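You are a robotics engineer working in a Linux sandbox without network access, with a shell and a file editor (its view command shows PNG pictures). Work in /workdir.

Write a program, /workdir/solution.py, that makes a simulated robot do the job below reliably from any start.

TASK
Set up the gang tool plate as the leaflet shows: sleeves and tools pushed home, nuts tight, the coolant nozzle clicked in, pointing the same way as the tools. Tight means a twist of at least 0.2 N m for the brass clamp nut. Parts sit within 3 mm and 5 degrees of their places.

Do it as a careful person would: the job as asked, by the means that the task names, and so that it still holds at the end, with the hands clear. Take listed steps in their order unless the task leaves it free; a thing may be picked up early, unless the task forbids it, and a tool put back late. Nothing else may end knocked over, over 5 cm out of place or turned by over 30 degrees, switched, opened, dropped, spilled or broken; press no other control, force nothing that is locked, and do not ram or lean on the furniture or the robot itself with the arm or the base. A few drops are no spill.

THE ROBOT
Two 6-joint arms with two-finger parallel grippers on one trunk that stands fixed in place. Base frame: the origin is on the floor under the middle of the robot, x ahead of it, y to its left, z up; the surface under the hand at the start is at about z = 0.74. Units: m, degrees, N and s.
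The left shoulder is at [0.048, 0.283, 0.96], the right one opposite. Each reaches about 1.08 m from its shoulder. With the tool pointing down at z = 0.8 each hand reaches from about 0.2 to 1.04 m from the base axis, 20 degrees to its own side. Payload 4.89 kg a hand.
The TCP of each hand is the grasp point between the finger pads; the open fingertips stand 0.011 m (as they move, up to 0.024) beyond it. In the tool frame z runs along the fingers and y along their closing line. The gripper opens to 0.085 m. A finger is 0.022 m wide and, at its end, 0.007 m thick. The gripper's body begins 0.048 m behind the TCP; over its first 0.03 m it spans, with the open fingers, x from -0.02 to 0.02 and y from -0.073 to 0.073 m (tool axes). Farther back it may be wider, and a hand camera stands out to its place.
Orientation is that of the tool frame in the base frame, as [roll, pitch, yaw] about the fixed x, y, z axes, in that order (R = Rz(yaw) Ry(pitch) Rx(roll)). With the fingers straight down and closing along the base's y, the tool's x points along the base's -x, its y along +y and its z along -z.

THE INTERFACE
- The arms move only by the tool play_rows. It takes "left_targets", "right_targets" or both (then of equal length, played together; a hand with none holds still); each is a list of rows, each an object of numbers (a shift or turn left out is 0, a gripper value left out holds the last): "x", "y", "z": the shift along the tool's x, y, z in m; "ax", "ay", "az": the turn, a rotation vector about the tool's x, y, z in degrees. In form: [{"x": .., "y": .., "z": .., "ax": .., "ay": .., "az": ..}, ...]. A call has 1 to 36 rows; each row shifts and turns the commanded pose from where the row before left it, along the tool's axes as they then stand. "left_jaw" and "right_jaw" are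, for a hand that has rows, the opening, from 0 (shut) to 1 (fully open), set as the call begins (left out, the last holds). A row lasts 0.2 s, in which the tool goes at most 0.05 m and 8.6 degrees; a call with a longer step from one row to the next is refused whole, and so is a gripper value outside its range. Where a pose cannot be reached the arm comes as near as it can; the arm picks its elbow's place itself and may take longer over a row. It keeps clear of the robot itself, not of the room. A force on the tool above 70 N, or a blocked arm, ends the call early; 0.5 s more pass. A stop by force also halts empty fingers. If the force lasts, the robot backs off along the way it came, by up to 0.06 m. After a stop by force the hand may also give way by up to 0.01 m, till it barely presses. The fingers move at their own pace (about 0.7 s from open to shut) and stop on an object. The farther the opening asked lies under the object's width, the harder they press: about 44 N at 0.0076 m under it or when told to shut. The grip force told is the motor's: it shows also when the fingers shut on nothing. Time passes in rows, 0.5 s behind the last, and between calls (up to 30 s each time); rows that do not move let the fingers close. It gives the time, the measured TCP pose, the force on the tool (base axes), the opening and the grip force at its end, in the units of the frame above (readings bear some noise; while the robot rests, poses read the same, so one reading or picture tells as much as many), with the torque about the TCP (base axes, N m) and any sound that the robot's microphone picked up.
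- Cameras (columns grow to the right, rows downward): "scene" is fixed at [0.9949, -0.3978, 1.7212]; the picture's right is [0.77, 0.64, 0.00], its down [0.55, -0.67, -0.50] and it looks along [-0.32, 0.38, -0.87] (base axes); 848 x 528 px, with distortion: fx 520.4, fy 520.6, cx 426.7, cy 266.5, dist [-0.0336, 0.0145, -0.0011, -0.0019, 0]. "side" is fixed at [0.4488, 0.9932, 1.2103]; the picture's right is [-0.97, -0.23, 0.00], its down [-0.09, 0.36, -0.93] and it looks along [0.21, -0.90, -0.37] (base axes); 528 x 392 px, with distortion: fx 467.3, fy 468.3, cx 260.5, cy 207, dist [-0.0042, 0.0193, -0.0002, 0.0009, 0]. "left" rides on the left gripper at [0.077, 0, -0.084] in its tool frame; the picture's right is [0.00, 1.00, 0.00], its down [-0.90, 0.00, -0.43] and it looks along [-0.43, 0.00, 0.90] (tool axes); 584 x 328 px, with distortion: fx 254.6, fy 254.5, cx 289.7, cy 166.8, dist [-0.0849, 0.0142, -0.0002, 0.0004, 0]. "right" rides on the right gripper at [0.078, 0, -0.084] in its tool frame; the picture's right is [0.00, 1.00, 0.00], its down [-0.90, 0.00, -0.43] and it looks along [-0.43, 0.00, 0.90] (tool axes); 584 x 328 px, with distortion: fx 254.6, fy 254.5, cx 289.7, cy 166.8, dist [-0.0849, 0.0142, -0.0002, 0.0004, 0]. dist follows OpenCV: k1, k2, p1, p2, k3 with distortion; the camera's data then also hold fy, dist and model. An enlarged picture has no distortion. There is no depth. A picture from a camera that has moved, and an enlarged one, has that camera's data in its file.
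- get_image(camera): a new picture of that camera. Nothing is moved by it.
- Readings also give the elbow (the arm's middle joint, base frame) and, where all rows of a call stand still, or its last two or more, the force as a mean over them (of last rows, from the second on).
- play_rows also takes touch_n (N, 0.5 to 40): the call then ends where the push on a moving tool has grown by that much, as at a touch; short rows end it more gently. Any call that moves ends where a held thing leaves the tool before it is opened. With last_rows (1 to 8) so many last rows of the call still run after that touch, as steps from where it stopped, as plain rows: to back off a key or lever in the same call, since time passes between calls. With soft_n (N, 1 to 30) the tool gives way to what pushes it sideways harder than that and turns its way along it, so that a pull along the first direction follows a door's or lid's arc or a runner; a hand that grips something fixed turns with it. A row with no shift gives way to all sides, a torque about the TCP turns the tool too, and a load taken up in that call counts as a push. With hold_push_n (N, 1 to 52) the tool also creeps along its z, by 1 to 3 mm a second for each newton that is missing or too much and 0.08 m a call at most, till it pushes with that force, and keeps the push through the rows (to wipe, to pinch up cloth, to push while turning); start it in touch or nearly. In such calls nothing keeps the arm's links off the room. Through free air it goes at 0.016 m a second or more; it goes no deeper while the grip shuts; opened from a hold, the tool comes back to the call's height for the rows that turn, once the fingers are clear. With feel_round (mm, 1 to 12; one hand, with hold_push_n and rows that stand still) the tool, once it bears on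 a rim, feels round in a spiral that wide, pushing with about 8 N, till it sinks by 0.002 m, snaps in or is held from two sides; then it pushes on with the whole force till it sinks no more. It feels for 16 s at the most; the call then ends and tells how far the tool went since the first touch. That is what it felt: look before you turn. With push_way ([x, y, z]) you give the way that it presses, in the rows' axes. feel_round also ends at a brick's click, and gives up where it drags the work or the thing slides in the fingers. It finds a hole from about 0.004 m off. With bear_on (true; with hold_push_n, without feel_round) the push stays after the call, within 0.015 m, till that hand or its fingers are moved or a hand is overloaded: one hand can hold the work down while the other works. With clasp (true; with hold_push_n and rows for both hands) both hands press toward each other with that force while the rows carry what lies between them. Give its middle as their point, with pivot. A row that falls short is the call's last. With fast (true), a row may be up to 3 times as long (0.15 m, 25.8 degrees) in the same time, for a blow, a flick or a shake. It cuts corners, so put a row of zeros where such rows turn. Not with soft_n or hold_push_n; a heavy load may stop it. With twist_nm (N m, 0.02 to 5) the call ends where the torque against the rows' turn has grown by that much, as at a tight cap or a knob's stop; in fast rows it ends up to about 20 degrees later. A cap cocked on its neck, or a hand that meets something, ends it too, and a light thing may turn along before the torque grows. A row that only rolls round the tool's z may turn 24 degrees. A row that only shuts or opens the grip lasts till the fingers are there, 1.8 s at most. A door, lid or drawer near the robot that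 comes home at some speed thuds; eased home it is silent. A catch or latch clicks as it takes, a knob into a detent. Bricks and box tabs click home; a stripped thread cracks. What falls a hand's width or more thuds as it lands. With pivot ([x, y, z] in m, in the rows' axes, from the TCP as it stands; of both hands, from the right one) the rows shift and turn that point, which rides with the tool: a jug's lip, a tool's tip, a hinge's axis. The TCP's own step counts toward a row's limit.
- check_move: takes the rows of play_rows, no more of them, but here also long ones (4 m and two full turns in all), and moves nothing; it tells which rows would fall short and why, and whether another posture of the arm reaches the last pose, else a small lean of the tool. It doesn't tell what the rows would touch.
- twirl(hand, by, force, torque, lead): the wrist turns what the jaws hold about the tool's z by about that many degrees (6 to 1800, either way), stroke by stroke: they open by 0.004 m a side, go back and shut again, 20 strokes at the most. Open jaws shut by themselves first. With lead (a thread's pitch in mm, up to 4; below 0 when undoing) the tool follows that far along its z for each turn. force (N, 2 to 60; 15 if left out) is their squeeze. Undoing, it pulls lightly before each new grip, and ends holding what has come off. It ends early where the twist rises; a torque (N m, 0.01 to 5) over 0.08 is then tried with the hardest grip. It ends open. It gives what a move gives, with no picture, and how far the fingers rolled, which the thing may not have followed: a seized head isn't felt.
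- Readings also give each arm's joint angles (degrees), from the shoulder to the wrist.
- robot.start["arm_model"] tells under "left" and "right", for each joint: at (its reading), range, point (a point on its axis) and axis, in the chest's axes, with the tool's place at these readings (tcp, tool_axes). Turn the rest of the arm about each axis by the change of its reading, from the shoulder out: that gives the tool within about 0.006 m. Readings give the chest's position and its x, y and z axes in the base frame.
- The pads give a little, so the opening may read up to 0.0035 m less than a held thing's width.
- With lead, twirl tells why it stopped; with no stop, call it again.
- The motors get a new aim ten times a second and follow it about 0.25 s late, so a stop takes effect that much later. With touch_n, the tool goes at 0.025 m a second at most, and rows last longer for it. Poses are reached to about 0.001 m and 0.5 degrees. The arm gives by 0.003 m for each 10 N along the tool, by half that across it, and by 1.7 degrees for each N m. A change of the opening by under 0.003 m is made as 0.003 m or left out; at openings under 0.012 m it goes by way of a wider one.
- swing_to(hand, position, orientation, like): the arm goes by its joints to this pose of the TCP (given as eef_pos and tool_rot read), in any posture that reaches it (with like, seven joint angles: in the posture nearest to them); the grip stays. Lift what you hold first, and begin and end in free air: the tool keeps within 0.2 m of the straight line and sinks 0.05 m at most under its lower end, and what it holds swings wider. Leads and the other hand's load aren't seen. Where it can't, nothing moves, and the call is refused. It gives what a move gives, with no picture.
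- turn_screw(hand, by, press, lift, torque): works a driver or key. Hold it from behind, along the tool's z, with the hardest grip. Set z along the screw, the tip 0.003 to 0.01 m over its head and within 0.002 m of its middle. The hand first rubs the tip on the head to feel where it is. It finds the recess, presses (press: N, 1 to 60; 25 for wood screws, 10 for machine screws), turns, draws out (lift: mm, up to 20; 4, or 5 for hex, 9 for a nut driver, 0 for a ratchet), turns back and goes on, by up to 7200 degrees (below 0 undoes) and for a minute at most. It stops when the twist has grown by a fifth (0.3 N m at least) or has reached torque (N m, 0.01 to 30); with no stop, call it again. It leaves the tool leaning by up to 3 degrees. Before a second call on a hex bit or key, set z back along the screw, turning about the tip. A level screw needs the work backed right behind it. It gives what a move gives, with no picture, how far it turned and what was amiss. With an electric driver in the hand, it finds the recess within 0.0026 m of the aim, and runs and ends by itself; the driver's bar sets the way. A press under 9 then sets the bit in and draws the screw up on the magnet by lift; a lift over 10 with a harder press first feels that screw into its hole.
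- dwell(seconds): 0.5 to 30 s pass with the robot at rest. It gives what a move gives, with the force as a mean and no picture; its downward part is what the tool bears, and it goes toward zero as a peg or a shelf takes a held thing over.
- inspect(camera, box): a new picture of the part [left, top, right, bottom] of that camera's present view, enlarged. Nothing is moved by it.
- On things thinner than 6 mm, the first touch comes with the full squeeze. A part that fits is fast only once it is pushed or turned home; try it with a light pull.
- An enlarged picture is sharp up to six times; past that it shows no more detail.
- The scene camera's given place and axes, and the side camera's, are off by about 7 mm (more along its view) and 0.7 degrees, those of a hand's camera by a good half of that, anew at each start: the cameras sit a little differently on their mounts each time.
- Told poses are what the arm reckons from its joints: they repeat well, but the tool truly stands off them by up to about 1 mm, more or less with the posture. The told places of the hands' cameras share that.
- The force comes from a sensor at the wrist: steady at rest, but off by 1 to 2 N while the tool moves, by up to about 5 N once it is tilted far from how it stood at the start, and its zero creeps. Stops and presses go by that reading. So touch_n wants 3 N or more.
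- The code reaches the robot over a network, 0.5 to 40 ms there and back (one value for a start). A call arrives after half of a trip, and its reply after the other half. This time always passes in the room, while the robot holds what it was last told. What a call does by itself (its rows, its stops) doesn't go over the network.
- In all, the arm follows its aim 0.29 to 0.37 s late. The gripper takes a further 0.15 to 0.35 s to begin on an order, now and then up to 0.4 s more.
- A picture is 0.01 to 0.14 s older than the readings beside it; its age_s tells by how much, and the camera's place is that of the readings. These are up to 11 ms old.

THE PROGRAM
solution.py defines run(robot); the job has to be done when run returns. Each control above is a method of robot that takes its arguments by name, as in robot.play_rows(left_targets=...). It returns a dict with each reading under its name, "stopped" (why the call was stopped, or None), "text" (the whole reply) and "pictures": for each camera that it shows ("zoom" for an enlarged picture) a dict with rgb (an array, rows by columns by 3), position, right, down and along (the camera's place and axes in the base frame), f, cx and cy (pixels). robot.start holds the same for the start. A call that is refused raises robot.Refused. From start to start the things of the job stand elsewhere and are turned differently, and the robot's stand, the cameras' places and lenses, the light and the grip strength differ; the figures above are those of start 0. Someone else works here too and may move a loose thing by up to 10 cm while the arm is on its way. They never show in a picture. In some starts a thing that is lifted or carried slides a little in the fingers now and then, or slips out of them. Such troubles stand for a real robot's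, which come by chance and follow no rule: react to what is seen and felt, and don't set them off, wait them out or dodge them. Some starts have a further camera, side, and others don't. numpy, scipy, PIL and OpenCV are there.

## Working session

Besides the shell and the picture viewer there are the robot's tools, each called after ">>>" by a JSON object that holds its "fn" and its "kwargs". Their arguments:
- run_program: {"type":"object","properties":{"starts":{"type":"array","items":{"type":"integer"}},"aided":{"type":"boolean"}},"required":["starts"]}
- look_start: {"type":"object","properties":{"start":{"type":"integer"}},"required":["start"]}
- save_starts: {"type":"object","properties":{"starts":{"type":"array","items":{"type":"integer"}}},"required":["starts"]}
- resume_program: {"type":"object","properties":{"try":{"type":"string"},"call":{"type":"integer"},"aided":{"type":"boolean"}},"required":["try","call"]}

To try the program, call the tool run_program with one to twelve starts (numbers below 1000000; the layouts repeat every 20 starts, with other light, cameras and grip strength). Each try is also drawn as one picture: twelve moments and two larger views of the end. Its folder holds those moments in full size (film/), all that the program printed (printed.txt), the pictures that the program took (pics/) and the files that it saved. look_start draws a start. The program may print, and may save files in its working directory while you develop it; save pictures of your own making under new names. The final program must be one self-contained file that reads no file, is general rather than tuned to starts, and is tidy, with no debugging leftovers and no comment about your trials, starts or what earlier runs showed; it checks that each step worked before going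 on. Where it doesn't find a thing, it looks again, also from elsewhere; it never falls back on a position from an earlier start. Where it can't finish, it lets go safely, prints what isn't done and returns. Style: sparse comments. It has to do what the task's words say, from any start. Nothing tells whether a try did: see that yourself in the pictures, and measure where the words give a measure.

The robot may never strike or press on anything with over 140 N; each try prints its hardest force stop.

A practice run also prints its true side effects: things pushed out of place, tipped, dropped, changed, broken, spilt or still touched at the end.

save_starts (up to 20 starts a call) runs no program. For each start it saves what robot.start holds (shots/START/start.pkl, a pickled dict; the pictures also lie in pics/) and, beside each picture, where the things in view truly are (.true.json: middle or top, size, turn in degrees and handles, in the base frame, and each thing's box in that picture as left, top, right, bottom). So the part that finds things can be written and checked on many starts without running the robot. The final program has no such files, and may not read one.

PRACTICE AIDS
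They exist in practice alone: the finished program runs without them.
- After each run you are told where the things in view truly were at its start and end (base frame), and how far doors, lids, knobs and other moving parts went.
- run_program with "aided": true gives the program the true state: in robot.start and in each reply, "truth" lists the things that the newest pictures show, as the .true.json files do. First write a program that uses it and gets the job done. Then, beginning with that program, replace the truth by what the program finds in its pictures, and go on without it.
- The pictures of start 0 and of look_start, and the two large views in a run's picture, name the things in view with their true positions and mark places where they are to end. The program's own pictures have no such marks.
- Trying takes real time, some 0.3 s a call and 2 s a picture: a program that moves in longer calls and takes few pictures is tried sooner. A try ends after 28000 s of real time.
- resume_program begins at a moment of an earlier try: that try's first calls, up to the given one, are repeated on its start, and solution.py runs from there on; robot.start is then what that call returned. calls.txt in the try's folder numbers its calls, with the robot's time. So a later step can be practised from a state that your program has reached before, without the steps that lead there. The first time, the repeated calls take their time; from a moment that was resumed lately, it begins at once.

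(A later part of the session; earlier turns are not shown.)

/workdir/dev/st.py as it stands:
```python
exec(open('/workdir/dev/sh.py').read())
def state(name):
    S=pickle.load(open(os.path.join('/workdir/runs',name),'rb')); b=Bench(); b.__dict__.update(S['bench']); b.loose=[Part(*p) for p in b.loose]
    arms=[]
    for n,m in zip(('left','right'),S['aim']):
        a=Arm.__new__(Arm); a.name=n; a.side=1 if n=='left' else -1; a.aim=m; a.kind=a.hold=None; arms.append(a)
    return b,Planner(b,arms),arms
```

```bash
cd /workdir && cat src/b_vision.py src/d_colour.py
```

```text
# ---------------------------------------------------------------- pictures and edge fitting

def widened(mask, cells):
    disc = cv2.getStructuringElement(cv2.MORPH_ELLIPSE, (2 * cells + 1, 2 * cells + 1))
    return cv2.dilate(mask.astype(np.uint8), disc) > 0


def table_colour(rgb):
    """The colour in which a picture shows the green table top."""
    ratio = rgb / rgb[..., 1:2]
    green = ((abs(ratio[..., 0] - 0.81) < 0.13) & (abs(ratio[..., 2] - 0.9) < 0.1)
             & (rgb[..., 1] > np.clip(0.65 * np.percentile(rgb[..., 1], 75), 22, 70)))
    return np.median(rgb[green], axis=0) if green.mean() > 0.03 else np.array([108.0, 128.0, 114.0])


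def smoothed(rgb):
    """The picture with less grain, and brightened if it is dim."""
    smooth = cv2.GaussianBlur(rgb.astype(np.float32), (0, 0), 0.8)
    gain = float(np.clip(90 / table_colour(smooth[::3, ::3] + 1)[1], 1, 3.5))
    return smooth if gain == 1 else gain * cv2.GaussianBlur(rgb.astype(np.float32), (0, 0), 0.8 * gain ** 0.4)


def colours(rgb):
    """Masks of the colours that matter, with the light's cast taken out by way of the table top."""
    table = table_colour(rgb)
    hue, saturation, value = cv2.split(cv2.cvtColor((rgb * (np.array([0.84, 1.0, 0.89]) / table)).astype(np.float32),
                                                    cv2.COLOR_RGB2HSV))

    def tint(low, high, least, most=1.1, dimmest=0.3):
        return ((hue - low) % 360 < (high - low) % 360) & (saturation > least) & (saturation < most) & (value > dimmest)

    masks = {"table": tint(105, 180, 0.075, 0.32, 0.5), "gold": tint(35, 66, 0.58), "bronze": tint(12, 35, 0.62),
             "wood": tint(24, 48, 0.25, 0.6), "red": tint(335, 10, 0.55, dimmest=0.25),
             "blue": tint(200, 250, 0.5, dimmest=0.25), "green": tint(105, 175, 0.38, dimmest=0.35)}
    glare = tint(42, 78, 0.12, dimmest=1.65)
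    masks["gold"] |= glare
    masks["wood"] &= ~glare
    masks["dark"] = (value < 0.78) & (saturation < 0.42) & ~tint(105, 180, 0.075, 0.32, 0.36) & ~masks["wood"]
    masks["pale"] = (value >= 0.62) & (saturation < 0.25) & ~masks["table"]
    return masks


class View:
    """A picture without distortion, with its camera's pose and the hand that is in front of it."""

    def __init__(self, picture, correction=None, tool=None, width=OPEN):
        rgb = np.ascontiguousarray(picture["rgb"])
        self.f, self.centre = float(picture["f"]), np.array([picture["cx"], picture["cy"]], float)
        if "dist" in picture:
            K = np.array([[self.f, 0, self.centre[0]], [0, self.f, self.centre[1]], [0, 0, 1]])
            lens = K.copy()
            lens[1, 1] = picture.get("fy", self.f)
            maps = cv2.initUndistortRectifyMap(lens, np.array(picture["dist"], float), None, K,
                                               rgb.shape[1::-1], cv2.CV_32FC1)
            rgb = cv2.remap(rgb, *maps, cv2.INTER_CUBIC, borderMode=cv2.BORDER_REPLICATE)
        self.rgb, self.size = rgb, np.array(rgb.shape[1::-1])
        self.smooth, self.blurs = smoothed(rgb), {}
        u, _, vt = np.linalg.svd(np.stack([picture[k] for k in ("right", "down", "along")], 1))
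        self.told = pose(picture["position"], u @ vt)
        self.T = self.told if correction is None else self.told @ correction
        self.tool, self.width = tool, width
        self.screen = Shape() if tool is None else Shape().add(finger_shape(width), tool)

    @property
    def eye(self):
        return self.T[:3, 3]

    def own_hand(self):
        return self.covered(finger_shape(self.width).box((0, 0, -66), (40, 146, 36)), self.tool, 5)

    def carries(self, shape, T):
        """Counts a held part as a piece of the hand."""
        self.screen.add(shape, T, edges=False)
        self.own_hand |= self.covered(shape, T, 6)

    def masks(self):
        return colours(self.smooth + 1)

    def bare(self):
        return (self.masks["table"] | self.masks["wood"]).astype(np.float32)

    def blurred(self, sigma):
        sigma = round(2 * sigma) / 2
        if sigma not in self.blurs:
            self.blurs[sigma] = cv2.GaussianBlur(self.smooth, (0, 0), sigma)
        return self.blurs[sigma]

    def project(self, P):
        C = (np.atleast_2d(P) - self.eye) @ self.T[:3, :3]
        return self.f * C[:, :2] / np.maximum(C[:, 2:], 1e-3) + self.centre

    def on_level(self, uv, z):
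        uv = np.atleast_2d(uv)
        d = np.c_[(uv - self.centre) / self.f, np.ones(len(uv))] @ self.T[:3, :3].T
        return self.eye + d * ((z - self.eye[2]) / np.minimum(d[:, 2:], -1e-3))

    def inside(self, uv, margin=3):
        return ((uv >= margin) & (uv <= self.size - 1 - margin)).all(-1)

    def sample(self, uv, image=None):
        uv = np.asarray(uv, np.float32)
        grid = uv.reshape(len(uv), -1, 2)
        values = cv2.remap(self.smooth if image is None else image, grid, None, cv2.INTER_LINEAR,
                           borderMode=cv2.BORDER_REPLICATE)
        return values.reshape(uv.shape[:-1] + values.shape[2:])

    def covered(self, shape, T, grow=0):
        """The pixels that a shape covers."""
        mask = np.zeros(self.rgb.shape[:2], np.uint8)
        for corners in shape.corners():
            P = apply(T, corners)
            P = P[(P - self.eye) @ self.T[:3, 2] > 0.01]
            if len(P) > 2:
                cv2.fillConvexPoly(mask, cv2.convexHull(np.round(self.project(P)).astype(np.int32)), 1)
        return widened(mask, grow)

    def outline(self, shape, T, screen=None, own_hand=True):
        """The shape's visible edge points: in the room, in the picture, their normals and weights."""
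        P, tangent, outer = shape.visible(apply(inv(T), self.eye))
        P, tangent = apply(T, P), tangent @ T[:3, :3].T
        uv = self.project(P)
        keep = self.inside(uv)
        if own_hand:
            keep &= ~self.screen.hides(self.eye, P, 0.0004)
        if screen is not None:
            keep &= ~screen.hides(self.eye, P, -0.0003)
        P, uv = P[keep], uv[keep]
        t = self.project(P + 1e-4 * tangent[keep]) - uv
        length = np.linalg.norm(t, axis=1) + 1e-9
        face_on = np.minimum(1, length * np.linalg.norm(P - self.eye, axis=1) / (1e-4 * self.f))
        return P, uv, np.c_[-t[:, 1], t[:, 0]] / length[:, None], np.where(outer[keep], 1.0, 0.5) * face_on

    def steps(self, uv, normal, offsets):
        """How sharply the colour changes across each edge point, at these offsets from it."""
        along = np.c_[normal[:, 1], -normal[:, 0]]
        at = uv[:, None] + offsets[None, :, None] * normal[:, None]
        change = sum(self.sample(at + k * along[:, None] + 0.7 * normal[:, None])
                     - self.sample(at + k * along[:, None] - 0.7 * normal[:, None]) for k in (-1.5, 0, 1.5))
        return np.linalg.norm(change, axis=-1) / 3

    def match(self, uv, normal, reach):
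        """The offset from each point to the likeliest edge, and how clear that edge is (0 to 1)."""
        offsets = np.arange(-np.ceil(reach) - 0.5, np.ceil(reach) + 0.6, 0.5)
        g = self.steps(uv, normal, offsets)
        peak = (g[:, 1:-1] >= g[:, 2:]) & (g[:, 1:-1] > g[:, :-2])
        merit = peak * np.minimum(g[:, 1:-1], 40) * np.exp(-(offsets[1:-1] / reach) ** 2)
        i, k = np.arange(len(g)), merit.argmax(1) + 1
        a, b, c = g[i, k - 1], g[i, k], g[i, k + 1]
        offset = offsets[k] + np.clip(0.25 * (a - c) / np.minimum(a - 2 * b + c, -1e-6), -0.3, 0.3)
        return offset, np.clip((b - 3) / 8, 0, 1) * peak.any(1)

    def slopes(self, P, normal):
        """How the picture of each point moves along its normal as the point moves in the room."""
        C = (P - self.eye) @ self.T[:3, :3]
        g = np.c_[normal, -(normal * C[:, :2]).sum(1) / C[:, 2]] * (self.f / C[:, 2:])
        return g @ self.T[:3, :3].T


def edge_terms(view, shape, T, reach, screen=None, own_hand=True):
    """Points, slopes, offsets and weights of the shape's edges in one view; reach is in metres."""
    P, uv, normal, weight = view.outline(shape, T, screen, own_hand)
    if len(P) < 3:
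        return np.zeros((0, 3)), np.zeros((0, 3)), np.zeros(0), np.zeros(0), 0.0, 0.0
    scale = view.f / np.linalg.norm(P - view.eye, axis=1).mean()
    pixels = max(2.0, reach * scale)
    offset, clear = view.match(uv, normal, pixels)
    agree = (weight * clear * (abs(offset) < max(1.0, 0.0003 * scale))).sum()
    return (P, view.slopes(P, normal), offset, weight * clear / (1 + (offset / (0.3 * pixels)) ** 2) ** 2,
            agree, weight.sum())


def nudged(T, step):
    return pose(T[:3, 3] + step[:3], Rotation.from_rotvec(step[3:]).as_matrix() @ T[:3, :3])


def difference(A, B):
    return np.r_[A[:3, 3] - B[:3, 3], Rotation.from_matrix(A[:3, :3] @ B[:3, :3].T).as_rotvec()]


def stiffness(slack, frame=None):
    """The weight of a prior, from its slack: mm along and degrees about the frame's axes."""
    R = np.kron(np.eye(2), np.eye(3) if frame is None else frame)
    return R @ np.diag(np.r_[np.array(slack[:3]) * MM, np.radians(slack[3:])] ** -2.0) @ R.T


def fit(views, shape, T, slack, frame=None, reach=0.003, screen=None, prior=None, own_hand=True):
    """Moves a shape onto the edges in the views; gives its pose and the share of edges that agree."""
    prior, K = T if prior is None else prior, stiffness(slack, frame)
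    agree = total = 0.0
    for r in np.r_[np.geomspace(reach, 0.0005, 6), 0.0005, 0.0005]:
        H, b, agree, total = K.copy(), K @ difference(prior, T), 0.0, 0.0
        for view in views:
            P, g, offset, weight, a, n = edge_terms(view, shape, T, r, screen, own_hand)
            J = np.c_[g, np.cross(P - T[:3, 3], g)]
            H += J.T @ (J * weight[:, None])
            b += J.T @ (offset * weight)
            agree, total = agree + a, total + n
        T = nudged(T, np.linalg.solve(H, b))
    return T, agree / max(total, 15)


def grid(*spans):
    """All shifts made of steps along the given (direction, radius, step)."""
    shifts = np.zeros((1, 3))
    for direction, radius, step in spans:
        ticks = np.arange(-round(radius / step), round(radius / step) + 1) * step
        shifts = (shifts[:, None] + ticks[None, :, None] * direction).reshape(-1, 3)
    return shifts


def slide(view, shape, T, shifts, step, screen=None, own_hand=True):
    """The shift of a shape that lays it best on the picture's edges, and how well it does."""
    P, uv, normal, weight = view.outline(shape, T, screen, own_hand)
    if len(P) < 8:
        return T, 0.0
    keep = slice(None, None, len(P) // 120 + 1)
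    P, normal, weight = P[keep], normal[keep], weight[keep]
    span = max(1.0, 0.7 * step * view.f / np.linalg.norm(P.mean(0) - view.eye))
    blur = view.blurred(0.7 * span)
    at = view.project((P[None] + shifts[:, None]).reshape(-1, 3)).reshape(len(shifts), -1, 2)
    g = np.linalg.norm(view.sample(at + span * normal, blur) - view.sample(at - span * normal, blur), axis=-1)
    merit = np.sqrt(np.minimum(g, 60)) @ weight / weight.sum()
    return shifted(T, shifts[merit.argmax()]), merit.max()


def calibrate(views):
    """The camera's true place on the hand, from views of the finger pads; None if they aren't made out."""
    marks = []
    for view in views:
        view.T, shape, R = view.told, pad_shape(view.width), view.told[:3, :3]
        shifts = grid((R[:, 0], 0.011, 0.001), (R[:, 1], 0.011, 0.001), (R[:, 2], 0.014, 0.002))
        T = slide(view, shape, view.tool, shifts, 0.001, own_hand=False)[0]
        T, score = fit([view], shape, T, (3, 3, 3, 0.5, 0.5, 0.5), reach=0.001, own_hand=False)
        if score > 0.75:
            P, uv, normal, weight = view.outline(shape, T, None, False)
            offset, clear = view.match(uv, normal, 2.0)
            marks.append((view, apply(view.tool @ inv(T), P), uv + offset[:, None] * normal, normal,
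                          weight * clear / (1 + offset ** 2) ** 2))
    if len(marks) < 2:
        return None
    K, correction = stiffness((4, 4, 4, 0.4, 0.4, 0.4)), np.eye(4)
    for spread in (60, 20, 5, 2, 1, 1):
        H, b = K.copy(), K @ difference(np.eye(4), correction)
        for view, P, uv, normal, weight in marks:
            view.T, R = view.told @ correction, view.told[:3, :3]
            g, offset = view.slopes(P, normal), ((uv - view.project(P)) * normal).sum(1)
            weight = weight / (1 + (offset / spread) ** 2)
            J = np.c_[-g @ R, -np.cross(P - view.eye, g) @ R]
            H += J.T @ (J * weight[:, None])
            b += J.T @ (offset * weight)
        correction = nudged(correction, np.linalg.solve(H, b))
    return correction


# ---------------------------------------------------------------- finding parts

# Each kind's coloured patch (mm): colour, middle, least and most half-width, how far the middle may be misjudged.
PATCHES = {
    "nozzle": ("blue", (7, 0, 64), 3, 13, 16), "blue": ("blue", (0, 0, -7), 3, 15, 4),
    "red": ("red", (0, 0, -7), 3, 15, 4), "green": ("green", (0, 0, -7), 2.5, 15, 4),
    "sleeve": ("bronze", (0, 0, 6), 5, 20, 10), "nut": ("gold", (0, 0, 11), 4, 19, 6),
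    "yellow": ("gold", (0, 0, -7), 4, 19, 4), "holder": ("dark", (0, 0, 20), 14, 48, 14),
}
PAINTED = {"nozzle": Shape(), "holder": HOLDER, "nut": NUT, "sleeve": SLEEVE,
           **{colour: Shape().rod((0, 0, -13.7), (0, 0, -0.3), 19.6) for colour in TOOLS}}
PAINTED["nozzle"].solids = [NOZZLE.solids[i] for i in (2, 4, 5, 6)]
SKINS = {kind: shape.points(0.003) for kind, shape in PAINTED.items()}
CORES = {kind: np.vstack([apply(F, grid((X, h[0] / 2, h[0] / 2), (Y, h[1] / 2, h[1] / 2), (Z, 0.7 * h[2], 0.003)))
                          for F, h, _ in shape.solids]) for kind, shape in SHAPES.items()}


class Part:
    def __init__(self, kind, T, floor=TABLE, cradled=False):
        self.kind, self.shape, self.T, self.floor, self.cradled = kind, SHAPES[kind], T, floor, cradled

    @property
    def middle(self):
        return apply(self.T, self.shape.hull().mean(0))

    @property
    def spins(self):
        """Whether it looks the same however it is turned on its support."""
        return self.kind != "holder" and abs(self.T[2, 2]) > 0.9

    @property
    def slack(self):
        """How far it may be from its reckoned pose, given that it rests on something."""
        height, tilt = (0.4, 0.3) if self.cradled or self.kind in ("holder", "nut") else (0.8, 2.5)
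        if self.kind == "nozzle":
            height, tilt = 0.03, 1.0
        return 10, 10, height, tilt, tilt, 0.01 if self.spins else 8


def painted_share(view, kind, T, screen=None, least=0.6):
    """How much of a part's coloured patch shows that colour; None if too little of it is in view."""
    P = apply(T, SKINS[kind][~SHAPES[kind].hides(apply(inv(T), view.eye), SKINS[kind], -0.0004)])
    uv = view.project(P)
    shown = view.inside(uv, 0) & (view.sample(uv, view.own_hand.astype(np.float32)) < 0.5)
    if screen is not None:
        shown &= ~screen.hides(view.eye, P, -0.0002)
    if shown.mean() < least:
        return None
    mask = widened(view.masks[PATCHES[kind][0]], int(np.ceil(0.0007 * view.f / np.linalg.norm(P[0] - view.eye))))
    return view.sample(uv[shown], mask.astype(np.float32)).mean()


def blotches(view, mask, least, most, ground, blind):
    """Middles of the patches of a mask that have a part's size, lie on the ground and are in full view."""
    mask = cv2.morphologyEx(mask.astype(np.uint8), cv2.MORPH_CLOSE, np.ones((3, 3), np.uint8))
    count, labels, stats, centres = cv2.connectedComponentsWithStats(mask)
    depth = cv2.distanceTransform(mask, cv2.DIST_L2, 3)
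    for k in range(1, count):
        at = view.on_level(centres[k], TABLE + 0.015)[0]
        if stats[k, 4] < 12 or not (0.28 < at[0] < 1.15 and abs(at[1]) < 0.82):
            continue
        patch, scale = labels == k, view.f * MM / ((at - view.eye) @ view.T[:3, 2])
        if not least <= depth[patch].max() / scale <= most or (patch & blind).any():
            continue
        if ground[widened(patch, int(min(12 * scale, 25))) & ~widened(patch, 3)].mean() > 0.35:
            weight = cv2.GaussianBlur(patch.astype(np.float32), (0, 0), 14 * scale)
            yield view.on_level(cv2.minMaxLoc(weight)[3], TABLE + 0.015)[0]


def filled_share(view, kind, T):
    """How much of a part's picture shows neither table nor wood."""
    uv = view.project(apply(T, CORES[kind]))
    return (1 - view.sample(uv, view.bare))[view.inside(uv, 0)].sum() / len(uv)


def rated(view, part, screen):
    """A part fitted to the view from where it is thought to be, and a score for its edges and colours."""
    T, score = fit([view], part.shape, part.T, part.slack, screen=screen)
    score *= min(1.0, (painted_share(view, part.kind, T, screen, 0.4) or 0.0) / 0.5)
    return Part(part.kind, T, part.floor, part.cradled), score * min(1.0, filled_share(view, part.kind, T) / 0.85)


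def polished(view, part, screen):
    """The best of the fits that start near the part's pose."""
    found = [rated(view, part, screen)]
    if found[0][1] < 0.8:
        centre, shifts = pose(part.middle), grid((X, 0.004, 0.001), (Y, 0.004, 0.001))
        for yaw in [0] if part.spins else (0, -3, 3, -6, 6):
            T = slide(view, part.shape, centre @ pose(R=turn(Z, yaw)) @ inv(centre) @ part.T, shifts, 0.001, screen)[0]
            found.append(rated(view, Part(part.kind, T, part.floor, part.cradled), screen))
    return max(found, key=lambda fitted: fitted[1])


def recognise(view, kind, at, floors, screen=None):
    """The best reading of the patch near this place as a part of this kind, and its score."""
    colour, patch, _, size, play = PATCHES[kind]
    shape, best = SHAPES[kind], (None, 0.0)
    uv, scale = view.project(at)[0], view.f * MM / np.linalg.norm(at - view.eye)
    near = cv2.circle(np.zeros(view.rgb.shape[:2], np.uint8), np.round(uv).astype(int).tolist(), int(14 * scale), 1, -1)
    uv = cv2.minMaxLoc(cv2.GaussianBlur(view.masks[colour].astype(np.float32), (0, 0), 0.4 * size * scale), near)[3]
    shifts = grid((X, play * MM, 0.002), (Y, play * MM, 0.002))
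    ways = [(rest, floor, False) for rest in RESTS[kind] for floor in floors]
    if TABLE + BOARD in floors and kind in BORED:
        ways.insert(0, (CRADLE, TABLE, True))
    for rest, floor, cradled in ways:
        middle = apply(rest, np.array(patch) * MM)
        x, y, _ = view.on_level(uv, floor + middle[2])[0]
        tried = []
        for yaw in [0] if Part(kind, rest).spins else range(0, 360, 6):
            T, merit = slide(view, shape, flat(x, y, yaw, floor) @ shifted(rest, -middle * (1, 1, 0)), shifts, 0.002, screen)
            tried.append((T, merit * filled_share(view, kind, T)))
        tops = [tried[k] for k in range(len(tried)) if tried[k][1] >= max(tried[k - 1][1], tried[(k + 1) % len(tried)][1])]
        fits = [rated(view, Part(kind, T, floor, cradled), screen) for T, _ in sorted(tops, key=lambda top: -top[1])[:6]]
        part, score = max(fits, key=lambda fitted: fitted[1])
        if 0.25 < score < 0.8:
            part, score = polished(view, part, screen)
        score *= 1.0 if rest is ways[0][0] else 0.82
        if score > best[1]:
            best = part, score
        if best[1] > 0.8 or cradled and best[1] > 0.56:
            break
    return best
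```

```bash
cd /workdir && cat src/e_bench.py; cat dev/ed.py dev/noz.py dev/S.sh; ls runs | tail -12
```

```text
# ---------------------------------------------------------------- what is on the bench

CELL = 0.005
CELLS = np.stack(np.meshgrid(np.arange(0.22, 1.3, CELL), np.arange(-0.85, 0.87, CELL), [TABLE],
                             indexing="ij"), -1)[:, :, 0]
EASEL_CLOUD = EASEL.points(0.012)
EASEL_CLOUD = EASEL_CLOUD[EASEL_CLOUD[:, 2] > -0.001]


def seen(views, masks):
    """The cells of the table's plane that lie in the mask in any of the views."""
    layer = np.zeros(CELLS.shape[:2], bool)
    for view, mask in zip(views, masks):
        uv = view.project(CELLS.reshape(-1, 3)).reshape(*layer.shape, 2)
        layer |= view.inside(uv) & (view.sample(uv, (mask & ~view.own_hand).astype(np.float32)) > 0.6)
    return layer


def bare_table(views):
    table = seen(views, (view.masks["table"] for view in views))
    return cv2.morphologyEx(table.astype(np.uint8), cv2.MORPH_OPEN, np.ones((2, 2))) > 0


def share(layer, yaw, *boxes):
    """For each cell, the mean of a map over boxes (x0, x1, y0, y1 in mm) laid there at this yaw."""
    r = int(np.ceil(max(np.hypot(max(-b[0], b[1]), max(-b[2], b[3])) for b in boxes) * MM / CELL))
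    i, j = np.mgrid[-r:r + 1, -r:r + 1] * CELL / MM
    c, s, _ = level(yaw)
    u, v = c * i + s * j, c * j - s * i
    kernel = np.any([(u >= x0) & (u <= x1) & (v >= y0) & (v <= y1) for x0, x1, y0, y1 in boxes], axis=0)
    return cv2.filter2D(layer.astype(np.float32), -1, (kernel / kernel.sum()).astype(np.float32),
                        borderType=cv2.BORDER_REPLICATE)


def peaks(merits, yaws, least, count, spacing):
    """The best places, well apart, in maps of merit for each yaw."""
    merit, which = np.max(merits, axis=0), np.argmax(merits, axis=0)
    for _ in range(count):
        at = np.unravel_index(merit.argmax(), merit.shape)
        if merit[at] < least:
            return
        yield flat(*CELLS[at][:2], yaws[which[at]])
        merit[np.linalg.norm(CELLS - CELLS[at], axis=-1) < spacing] = -1


def within(T, P, boxes):
    """Whether any of the points lies in one of the boxes (mm) of the frame T."""
    u, v, _ = apply(inv(T), P).T / MM
    return any(((u >= x0) & (u <= x1) & (v >= y0) & (v <= y1)).any() for x0, x1, y0, y1 in boxes)


class Hand:
    """The hand at some opening, with what it holds, for checks of room."""

    def __init__(self, width, load=None, G=None):
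        self.shape = hand_shape(width)
        ends = finger_shape(width)
        self.body = np.vstack(self.shape.corners()[len(ends.solids):])
        if load is not None:
            self.shape.add(load, G, edges=False)
            ends.add(load, G, edges=False)
        self.ends = ends.hull()
        hull = self.shape.hull()
        self.low, self.high = hull.min(0) - 0.03, hull.max(0) + 0.03

    def room(self, arm, T, cloud, floor=0.0008):
        """The gap to the nearest obstacle, up to 2 cm; below zero where the pose can't be taken."""
        stance = posture(arm.side, T)
        if stance is None or stance[3][:, 2].min() < TABLE + 0.12:
            return -1.0
        if apply(T, self.ends)[:, 2].min() < TABLE + floor or apply(T, self.body)[:, 2].min() < TABLE + floor + 0.008:
            return -1.0
        local = (cloud[:, :3] - T[:3, 3]) @ T[:3, :3]
        near = ((local > self.low) & (local < self.high)).all(1)
        gap = (self.shape.distance(local[near]) - cloud[near, 3]).min(initial=0.02)
        tall = cloud[cloud[:, 2] > stance[3][:, 2].min() - 0.09, :3]
        return min(gap, np.linalg.norm(tall[:, None] - stance[3], axis=-1).min(initial=1.0) - 0.07)


@functools.lru_cache(maxsize=64)
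def empty_hand(width):
    return Hand(width)


def padded(P, pad):
    return np.c_[P, np.full(len(P), pad)]


class Bench:
    def __init__(self):
        self.plate = None
        self.mounted = {}           # (kind, station): pose on the plate
        self.loose = []
        self.easels = []
        self.top = self.free = np.zeros(CELLS.shape[:2], bool)
        self.fixed = np.zeros((0, 4))

    def seat(self, kind, station):
        return self.plate @ seat(kind, station, self.mounted.get(("holder", station)))

    def assembly(self, *without):
        shape = Shape().add(PLATE, np.eye(4))
        for step, T in self.mounted.items():
            if step not in without:
                shape.add(SHAPES[step[0]], T)
        return shape

    def screen(self, around, without=None, plate=True):
        """The known things that may hide something at this place."""
        shape = Shape()
        for part in self.loose:
            if part is not without and np.linalg.norm(part.T[:3, 3] - around) < 0.25:
                shape.add(part.shape, part.T, edges=False)
        if plate and self.plate is not None and np.linalg.norm(self.plate[:3, 3] - around) < 0.3:
            shape.add(self.assembly(), self.plate, edges=False)
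        return shape

    def cloud(self, target=None, movable=True, plate=True, near=None, on_board=True, radius=0.14):
        """Points on the obstacles other than the target, each with the gap that it asks for."""
        fixed = self.fixed
        if on_board and target is not None and (target.cradled or target.floor == TABLE + BOARD):
            fixed = fixed[(np.linalg.norm(fixed[:, :3] - target.middle, axis=1) > 0.075) | (fixed[:, 3] > 0)]
        clouds = [fixed] + [padded(apply(part.T, CLOUDS[part.kind]), 0.0025) for part in self.loose
                            if part is not target and (movable or part.cradled)]
        if plate and self.plate is not None:
            clouds.append(padded(apply(self.plate, CLOUDS["plate"]), 0.0003))
            clouds += [padded(apply(self.plate @ T, CLOUDS[kind]), 0.0003) for (kind, _), T in self.mounted.items()]
        cloud = np.vstack(clouds)
        if near is not None:
            cloud = cloud[np.linalg.norm(cloud[:, :2] - near[:2], axis=1) < radius + 2 * (cloud[:, 2] - TABLE)]
        return cloud

    def known_pixels(self, view, grow=3):
        things = [(part.shape, part.T) for part in self.loose] + [(EASEL, T) for T in self.easels]
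        if self.plate is not None:
            things += [(SHAPES[kind], self.plate @ T) for (kind, _), T in self.mounted.items()]
        mask = np.zeros(view.rgb.shape[:2], bool)
        for shape, T in things:
            mask |= view.covered(shape, T)
        return widened(mask, grow)

    def read(self, view, kinds, at, known=None):
        """The likeliest part of these kinds at a place in a close view, and its score."""
        around = view.project(ring(at, 0.028) + ring(at, 0.04))
        floors = [floor for floor, colour in ((TABLE + BOARD, "wood"), (TABLE, "table"))
                  if view.sample(around, view.masks[colour].astype(np.float32)).mean() > 0.2]
        if self.plate is not None and within(self.plate, [at], [(-165, 165, -45, 45)]):
            floors.append(TABLE + 0.016)
        screen = self.screen(at, known)
        found = [] if known is None else [polished(view, known, screen)]
        if not found or found[0][1] < 0.75:
            found += [recognise(view, kind, at, floors or [TABLE], screen) for kind in kinds]
        return max(found, key=lambda reading: reading[1])

    def chart(self, views):
        """Maps the free table top, the easels, the plate and all else from overlapping wide views."""
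        table, wood = bare_table(views), seen(views, (view.masks["wood"] for view in views))
        _, labels, stats, _ = cv2.connectedComponentsWithStats(table.astype(np.uint8))
        cells = np.argwhere(labels == 1 + stats[1:, 4].argmax())[:, ::-1].astype(np.int32)
        self.top = cv2.fillConvexPoly(np.zeros(table.shape, np.uint8), cv2.convexHull(cells), 1) > 0
        self.find_easels(views, seen(views, (view.masks["pale"] for view in views)) & ~table, table)
        self.find_plate(views)
        known = [self.known_pixels(view, 4) for view in views]
        if self.plate is not None:
            known = [mask | view.covered(PLATE, self.plate, 4) for view, mask in zip(views, known)]
        other = seen(views, (~mask for mask in known)) & ~table
        other = cv2.morphologyEx(other.astype(np.uint8), cv2.MORPH_OPEN, np.ones((3, 3))) > 0
        self.free = self.top & ~other
        clutter = other & widened(self.top, 6)
        board = widened(~widened(~widened(wood, 4), 16), 22)
        clouds = [padded(CELLS[cells] + height * Z, 0.0) for cells, height in (
            (clutter, BOARD), (clutter & ~(board & widened(table, 3)), 0.028), (clutter & ~widened(wood, 3), 0.042))]
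        for T in self.easels:
            clouds.append(padded(apply(T, EASEL_CLOUD), 0.008))
            u, v, _ = np.moveaxis(apply(inv(T), CELLS), -1, 0)
            self.free &= ~((u > -0.005) & (abs(v) < 0.22))
        ahead = self.easels[0] if self.easels else flat(0, 0, 0)
        back = apply(inv(ahead), CELLS[self.top])[:, 0].max()
        wall = grid((Y, 1.0, 0.025), (Z, 0.3, 0.025)) + (back + 0.005, 0, 0.3)
        self.fixed = np.vstack(clouds + [padded(apply(ahead, wall), 0.01)])

    def find_easels(self, views, pale, table):
        yaws = np.arange(-36, 37, 3)
        merits = [share(pale, yaw, (5, 110, -205, 205)) - share(pale, yaw, (-25, -5, -205, 205))
                  + 0.5 * share(table, yaw, (-25, -5, -205, 205), (0, 40, 220, 240), (0, 40, -240, -220)) for yaw in yaws]
        self.easels = []
        for T in peaks(merits, yaws, 1.05, 2, 0.3):
            if T[0, 3] > 0.65:
                showing = sorted(views, key=lambda view: -len(view.outline(EASEL, T)[0]))[:3]
                self.easels.append(fit(showing, EASEL, T, (8, 8, 0.1, 0.01, 0.01, 2), reach=0.01)[0])

    def find_plate(self, views):
        solid = seen(views, (~view.masks["wood"] for view in views)) & ~bare_table(views) & self.top
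        solid &= seen(views, (view.masks["pale"] for view in views)) | ~seen(views, (view.masks["wood"] for view in views))
        for T in self.easels:
            u, v, _ = np.moveaxis(apply(inv(T), CELLS), -1, 0)
            solid = solid & ~((u > 0) & (abs(v) < 0.24))
        yaws, best = np.arange(0, 180, 3), (None, 0.5)
        rim = [(-175, 175, 43, 60), (-175, 175, -60, -43), (163, 180, -43, 43), (-180, -163, -43, 43)]
        merits = [share(solid, yaw, (-152, 152, -32, 32)) - 0.6 * share(solid, yaw, *rim) for yaw in yaws]
        for guess in [self.plate] * (self.plate is not None) + list(peaks(merits, yaws, 0.5, 5, 0.12)):
            for T in (guess, guess @ pose(R=turn(Z, 180))):
                showing = sorted(views, key=lambda view: -view.outline(PLATE, T)[3].sum())[:3]
                found = [self.fit_plate(view, T, 0.03, 6) for view in showing]
                score = np.mean([score for _, score in found])
                if score > best[1]:
                    best = max(found, key=lambda f: f[1])[0], score
            if best[1] > 0.72:
                break
        self.plate = best[0]
        if self.plate is not None:
            self.loose = [part for part in self.loose
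                          if self.assembly().distance(apply(inv(self.plate) @ part.T, CORES[part.kind])).min() > -0.003]

    def fit_plate(self, view, T, play, turns):
        """The plate's pose in a view, sought within play (m) and turns (degrees) of T, and its score."""
        shape, screen, step = self.assembly(), self.screen(T[:3, 3], plate=False), max(0.001, play / 15)
        shifts = grid((T[:3, 0], play, step), (T[:3, 1], 0.6 * play, step))
        tried = [slide(view, shape, T @ pose(R=turn(Z, yaw)), shifts, step, screen)
                 for yaw in np.arange(-turns, turns + 0.1, 1.0)]
        starts = [T] + [start for start, _ in sorted(tried, key=lambda found: -found[1])[:3]]
        slack = (play / MM / 5, play / MM / 5, 1, 0.1, 0.1, 2)
        fits = [fit([view], shape, start, slack, reach=2 * step, screen=screen, prior=T) for start in starts]
        found, score = max(fits, key=lambda fitted: fitted[1] - 0.04 * min(1.0, apart(fitted[0], T) / 0.002))
        hand = pose(view.tool[:3, 3])
        found = hand @ pose(R=swing(found[:3, 2], Z)) @ inv(hand) @ found       # the camera's tilt is about the pads
        return flat(found[0, 3], found[1, 3], heading(found[:3, 0])), score

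    def fit_holder(self, view, station, *without):
        """Follows how a holder, with what it carries, has turned on its stud."""
        key, stud = ("holder", station), pose(np.array((*STUD_HOLE, 22)) * MM)
        riders = [step for step in self.mounted if step[1] == station and step[0] not in ("nut", "nozzle")]
        shape, before = Shape(), self.mounted[key]
        for step in riders:
            if step not in without:
                shape.add(SHAPES[step[0]], inv(before @ stud) @ self.mounted[step])
        screen = Shape().add(self.assembly(*(set(riders) - set(without))), self.plate, edges=False)
        start = self.plate @ pose((seat(*key) @ stud)[:3, 3], before[:3, :3])
        T, score = max((fit([view], shape, start @ pose(R=turn(Z, a)), (0.3, 0.3, 0.3, 0.05, 0.05, 1.2), None, 0.0015,
                            screen, start) for a in (0, -1.5, 1.5)), key=lambda found: found[1])
        if score > 0.45:
            T = inv(self.plate) @ T
            now = flat(*T[:2, 3], heading(T[:3, 0]), (before @ stud)[2, 3]) @ inv(stud)
            for step in riders:
                self.mounted[step] = now @ inv(before) @ self.mounted[step]
        return score
class Ed:
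    def __init__(s,p): s.p='/workdir/src/'+p; s.s=open(s.p).read()
    def rep(s,a,b):
        assert s.s.count(a)==1,(s.s.count(a),a); s.s=s.s.replace(a,b); return s
    def span(s,a,b,new):
        assert s.s.count(a)==1,(s.s.count(a),a); i=s.s.index(a); j=s.s.index(b,i+1) if b else len(s.s); s.s=s.s[:i]+new+s.s[j:]; return s
    def save(s): open(s.p,'w').write(s.s)
exec(open('/workdir/dev/st.py').read())
import time
def plan(name,clear=True,plate=None):
    b,pl,arms=state(name); step=('nozzle',0); print(name)
    if clear:
        b.loose=[p for p in b.loose if p.kind=='nozzle']; b.mounted={s:seat(*s) for s in STEPS[:-1]}
    if plate is not None: b.plate=plate
    for i in range(5):
        part=[p for p in b.loose if p.kind=='nozzle'][0]; t=time.time()
        d=pl.direct(step,part)
        if d: print('  direct',d[0].arm.name,d[0].hold.width,round(d[0].cost,2)); return b,pl,arms
        try: pick,lay=pl.rollover(part) if angle(part.T[2,:3],RESTS['nozzle'][0][2,:3])>90 else pl.detour(part,pl.seatable(step,part))
        except Trouble as e: print('  ',e,'%.0fs'%(time.time()-t)); return b,pl,arms
        print('  detour',pick.arm.name,pick.hold.width,fmt(pick.T),fmt(lay.T),fmt(lay.part.T),'%.0fs'%(time.time()-t)); b.loose.remove(part); b.loose.append(lay.part)
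if __name__=='__main__':
    plan('018_start0/state_60.pkl',plate=flat(.685,.024,70)); plan('018_start0/state_60.pkl',False); plan('018_start33/state_59.pkl',plate=flat(.66,0,178)); plan('018_start34/state_284.pkl')
# S RUN [c0 c1]: compact log, pokes folded
S(){ python - "$@" <<'P'
import sys,re
a,b=(int(sys.argv[2]),int(sys.argv[3])) if len(sys.argv)>2 else (0,1e9); pk=[]
for l in open(f'/workdir/runs/{sys.argv[1]}/log.txt'):
    m=re.match(r'([\d,]*) +c(\d+) t\d+ (\w+) (.*)',l)
    if not m or not a<=int(m[2])<=b: continue
    t=re.sub(r"\('(\w+)', (\d)\)",r'\1\2',m[4]); t=re.sub(r'-0\.(?=[ \]])','0',t); t=re.sub(r'\.(?=[ \]])','',t); t=re.sub(r' +',' ',t).replace('[ ','[').replace(' ]',']')
    if m[3]=='poke':
        x=re.findall(r'-?\d+\.?\d*(?:e-?\d+)?',t.split(' ',1)[1]); pk.append('%.1f,%.1f:%.1f'%(float(x[0]),float(x[1]),float(x[3]))); continue
    if pk: print('  pokes',' '.join(pk)); pk=[]
    if m[3]=='plate' and float(t.split()[0])>.6 and len(sys.argv)<5: continue
    if m[3] in('reach_in',) and len(sys.argv)<5 and abs(float(t.split()[0]))<.002: continue
    print(m[1][:3],'c'+m[2],m[3],t[:120])
if pk: print('  pokes',' '.join(pk))
P
}
017_start34
017_start37
018_start0
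018_start21
018_start23
018_start26
018_start33
018_start34
019_start0
019_start21
019_start33
019_start34
```

```bash
cd /workdir && . dev/S.sh; S 019_start34 60 400 | grep -v identify | head -40; echo; S 019_start0 60 400 | grep -v identify | head -30
```

```text
019 c60 survey {} [587.2 -136.2 740][0 0 -4.3] [906 -35.1 740][0 0 -8.7] [854.7 -851.2 740][0 0 -2.7]
 c60 plate_move right [560 -125 740][0 0 25.7] []
 c66 closed plate 0.0699 [0 0 -0.1][0 0 0]
 c69 carried None [560.3 -124.7 740][0 0 25.7]
 c73 moved nozzle0 the plate has been moved to where there is room
 c73 pick nozzle0 left 1.47
034 c80 near nozzle 0.878 [0 0.3 0][0 0 0.1]
 c87 closed nozzle 0.0195 [0 0 0][0 0.1 0]
035 c91 held nozzle 0.865 [0.1 -0.1 0.1][-0.2 0 0.2]
  pokes -0.4,0.6:0.8 -0.3,-1.1:-0.2 -0.4,0.8:1.9 -0.6,0.7:3.3 -0.4,0.9:5.8
 c109 push nozzle0 10 [-0.6 0.7 -0.3][-0.5 -0.1 -0.1] [-1.3 0.5 1.7] True
038 c113 measure nozzle0 0.911 0.794 [0 0 -0.3][0 0 6]
 c113 trouble nozzle0 the nozzle isn't home
040 c117 measure nozzle0 0.601 0.67 [-0.1 0.1 -1.8][-0.1 -0.2 4.1]
 c127 closed nozzle 0.0195 [0.1 0 0.2][0 0 0]
 c129 push nozzle0 10 [-0.8 -0.2 -1.8][0.3 -0.1 0] [1.6 0.7 0.8] False
 c130 push nozzle0 16 [-0.9 -0.2 -1.8][0.1 -0.2 0] [0.9 2 16.6] False
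 c131 push nozzle0 22 [-1 -0.3 -2][-0.2 -0.2 -0.1] [-0.7 0.4 3.8] False
 c132 push nozzle0 28 [-0.9 -0.3 -2.1][-0.1 -0.3 0.1] [-1.4 2.1 26.8] False
 c133 push nozzle0 34 [-0.5 -0.4 -4.6][-0.7 -0.1 0.1] [-8.6 7.3 53.8] False
 c134 push nozzle0 40 [-0.4 -0.4 -4.6][-1.3 -0.1 0.2] [-3.7 1.1 6.5] False
 c135 pull None [-0.3 -0.3 -3.4][-0.8 0 0.1] [-2.2 -0.1 -6.5]
 c136 trouble nozzle0 the nozzle hasn't clicked in
048 c171 survey {'nozzle': 1} [641.9 -145.5 740][0 0 4.8] [906.2 -35.3 740][0 0 -8.7] [854.7 -851.4 740][0 0 -3.2]
064 c205 survey {'nozzle': 1} [640.7 -144.1 740][0 0 5] [906.4 -36.5 740][0 0 -8.8] [854.1 -850.5 740][0 0 -2.9]
079 c208 measure nozzle0 0.35 0.565 [0 0 -1][0 0 6.3]
086 c240 survey {'nozzle': 1} [641.9 -144.1 740][0 0 4.9] [906.2 -35.5 740][0 0 -8.7] [854.3 -851.2 740][0 0 -2.7]
102 c274 survey {'nozzle': 1} [640.8 -144.1 740][0 0 5] [906.3 -36.7 740][0 0 -8.7] [854.3 -850.6 740][0 0 -2.8]
 c274 trouble nozzle0 the nozzle or the plate is not to be seen

019 c60 survey {} [759.1 12.7 740][0 0 69.9] [895.8 129.2 740][0 0 0.2] [958.6 -799.2 740][0 0 2.3]
 c60 detour nozzle left [631.3 424.2 767.1][-180 -15 -160.4] [571.9 486.1 766.4][-179.6 -15.3 -150.1]
032 c67 near nozzle 0.899 [-0.1 -0.2 0][-1 -0.3 0]
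 c74 closed nozzle 0.0122 [-0.1 0 1.8][0 -0.1 0]
033 c77 held nozzle 0.164 [0.1 0 0.4][-2.4 0 -0.5]
 c77 trouble nozzle0 the nozzle sits oddly in the fingers
034 c79 held nozzle 0.193 [0 0 0.5][-1.8 0 -0.4]
036 c86 measure nozzle0 0.13 0 [0 0 9][0 0 0.5]
038 c112 survey {} [758.2 13.2 740][0 0 70.1] [896 129.3 740][0 0 0.2] [960.2 -794.8 740][0 0 1]
 c112 detour nozzle left [581 489.7 762.7][-180 -58 -156.8] [564.2 488.2 783.2][-180 53.1 150]
051 c119 near nozzle 0.887 [-0.1 -0.5 0][0.3 -1 0.2]
 c126 closed nozzle 0.0115 [-0.4 0 -0.1][0 0 0]
052 c129 held nozzle 0.828 [0.9 0.1 4.2][-0.9 24 2.2]
 c130 trouble nozzle0 something is in the way of laying the nozzle down
 c130 recovery no clear way for the left hand
 c130 recovery no clear way for the left hand
 c130 recovery no clear way for the left hand
 c130 trouble nozzle0 no clear way for the left hand
 c130 recovery no clear way for the left hand
 c130 recovery no clear way for the left hand
 c130 recovery no clear way for the left hand
 c130 trouble <<run_path>.Arm object at 0x7fa33812a510> no clear way for the left hand
 c130 recovery no clear way for the left hand
 c130 recovery no clear way for the left hand
 c130 recovery no clear way for the left hand
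```

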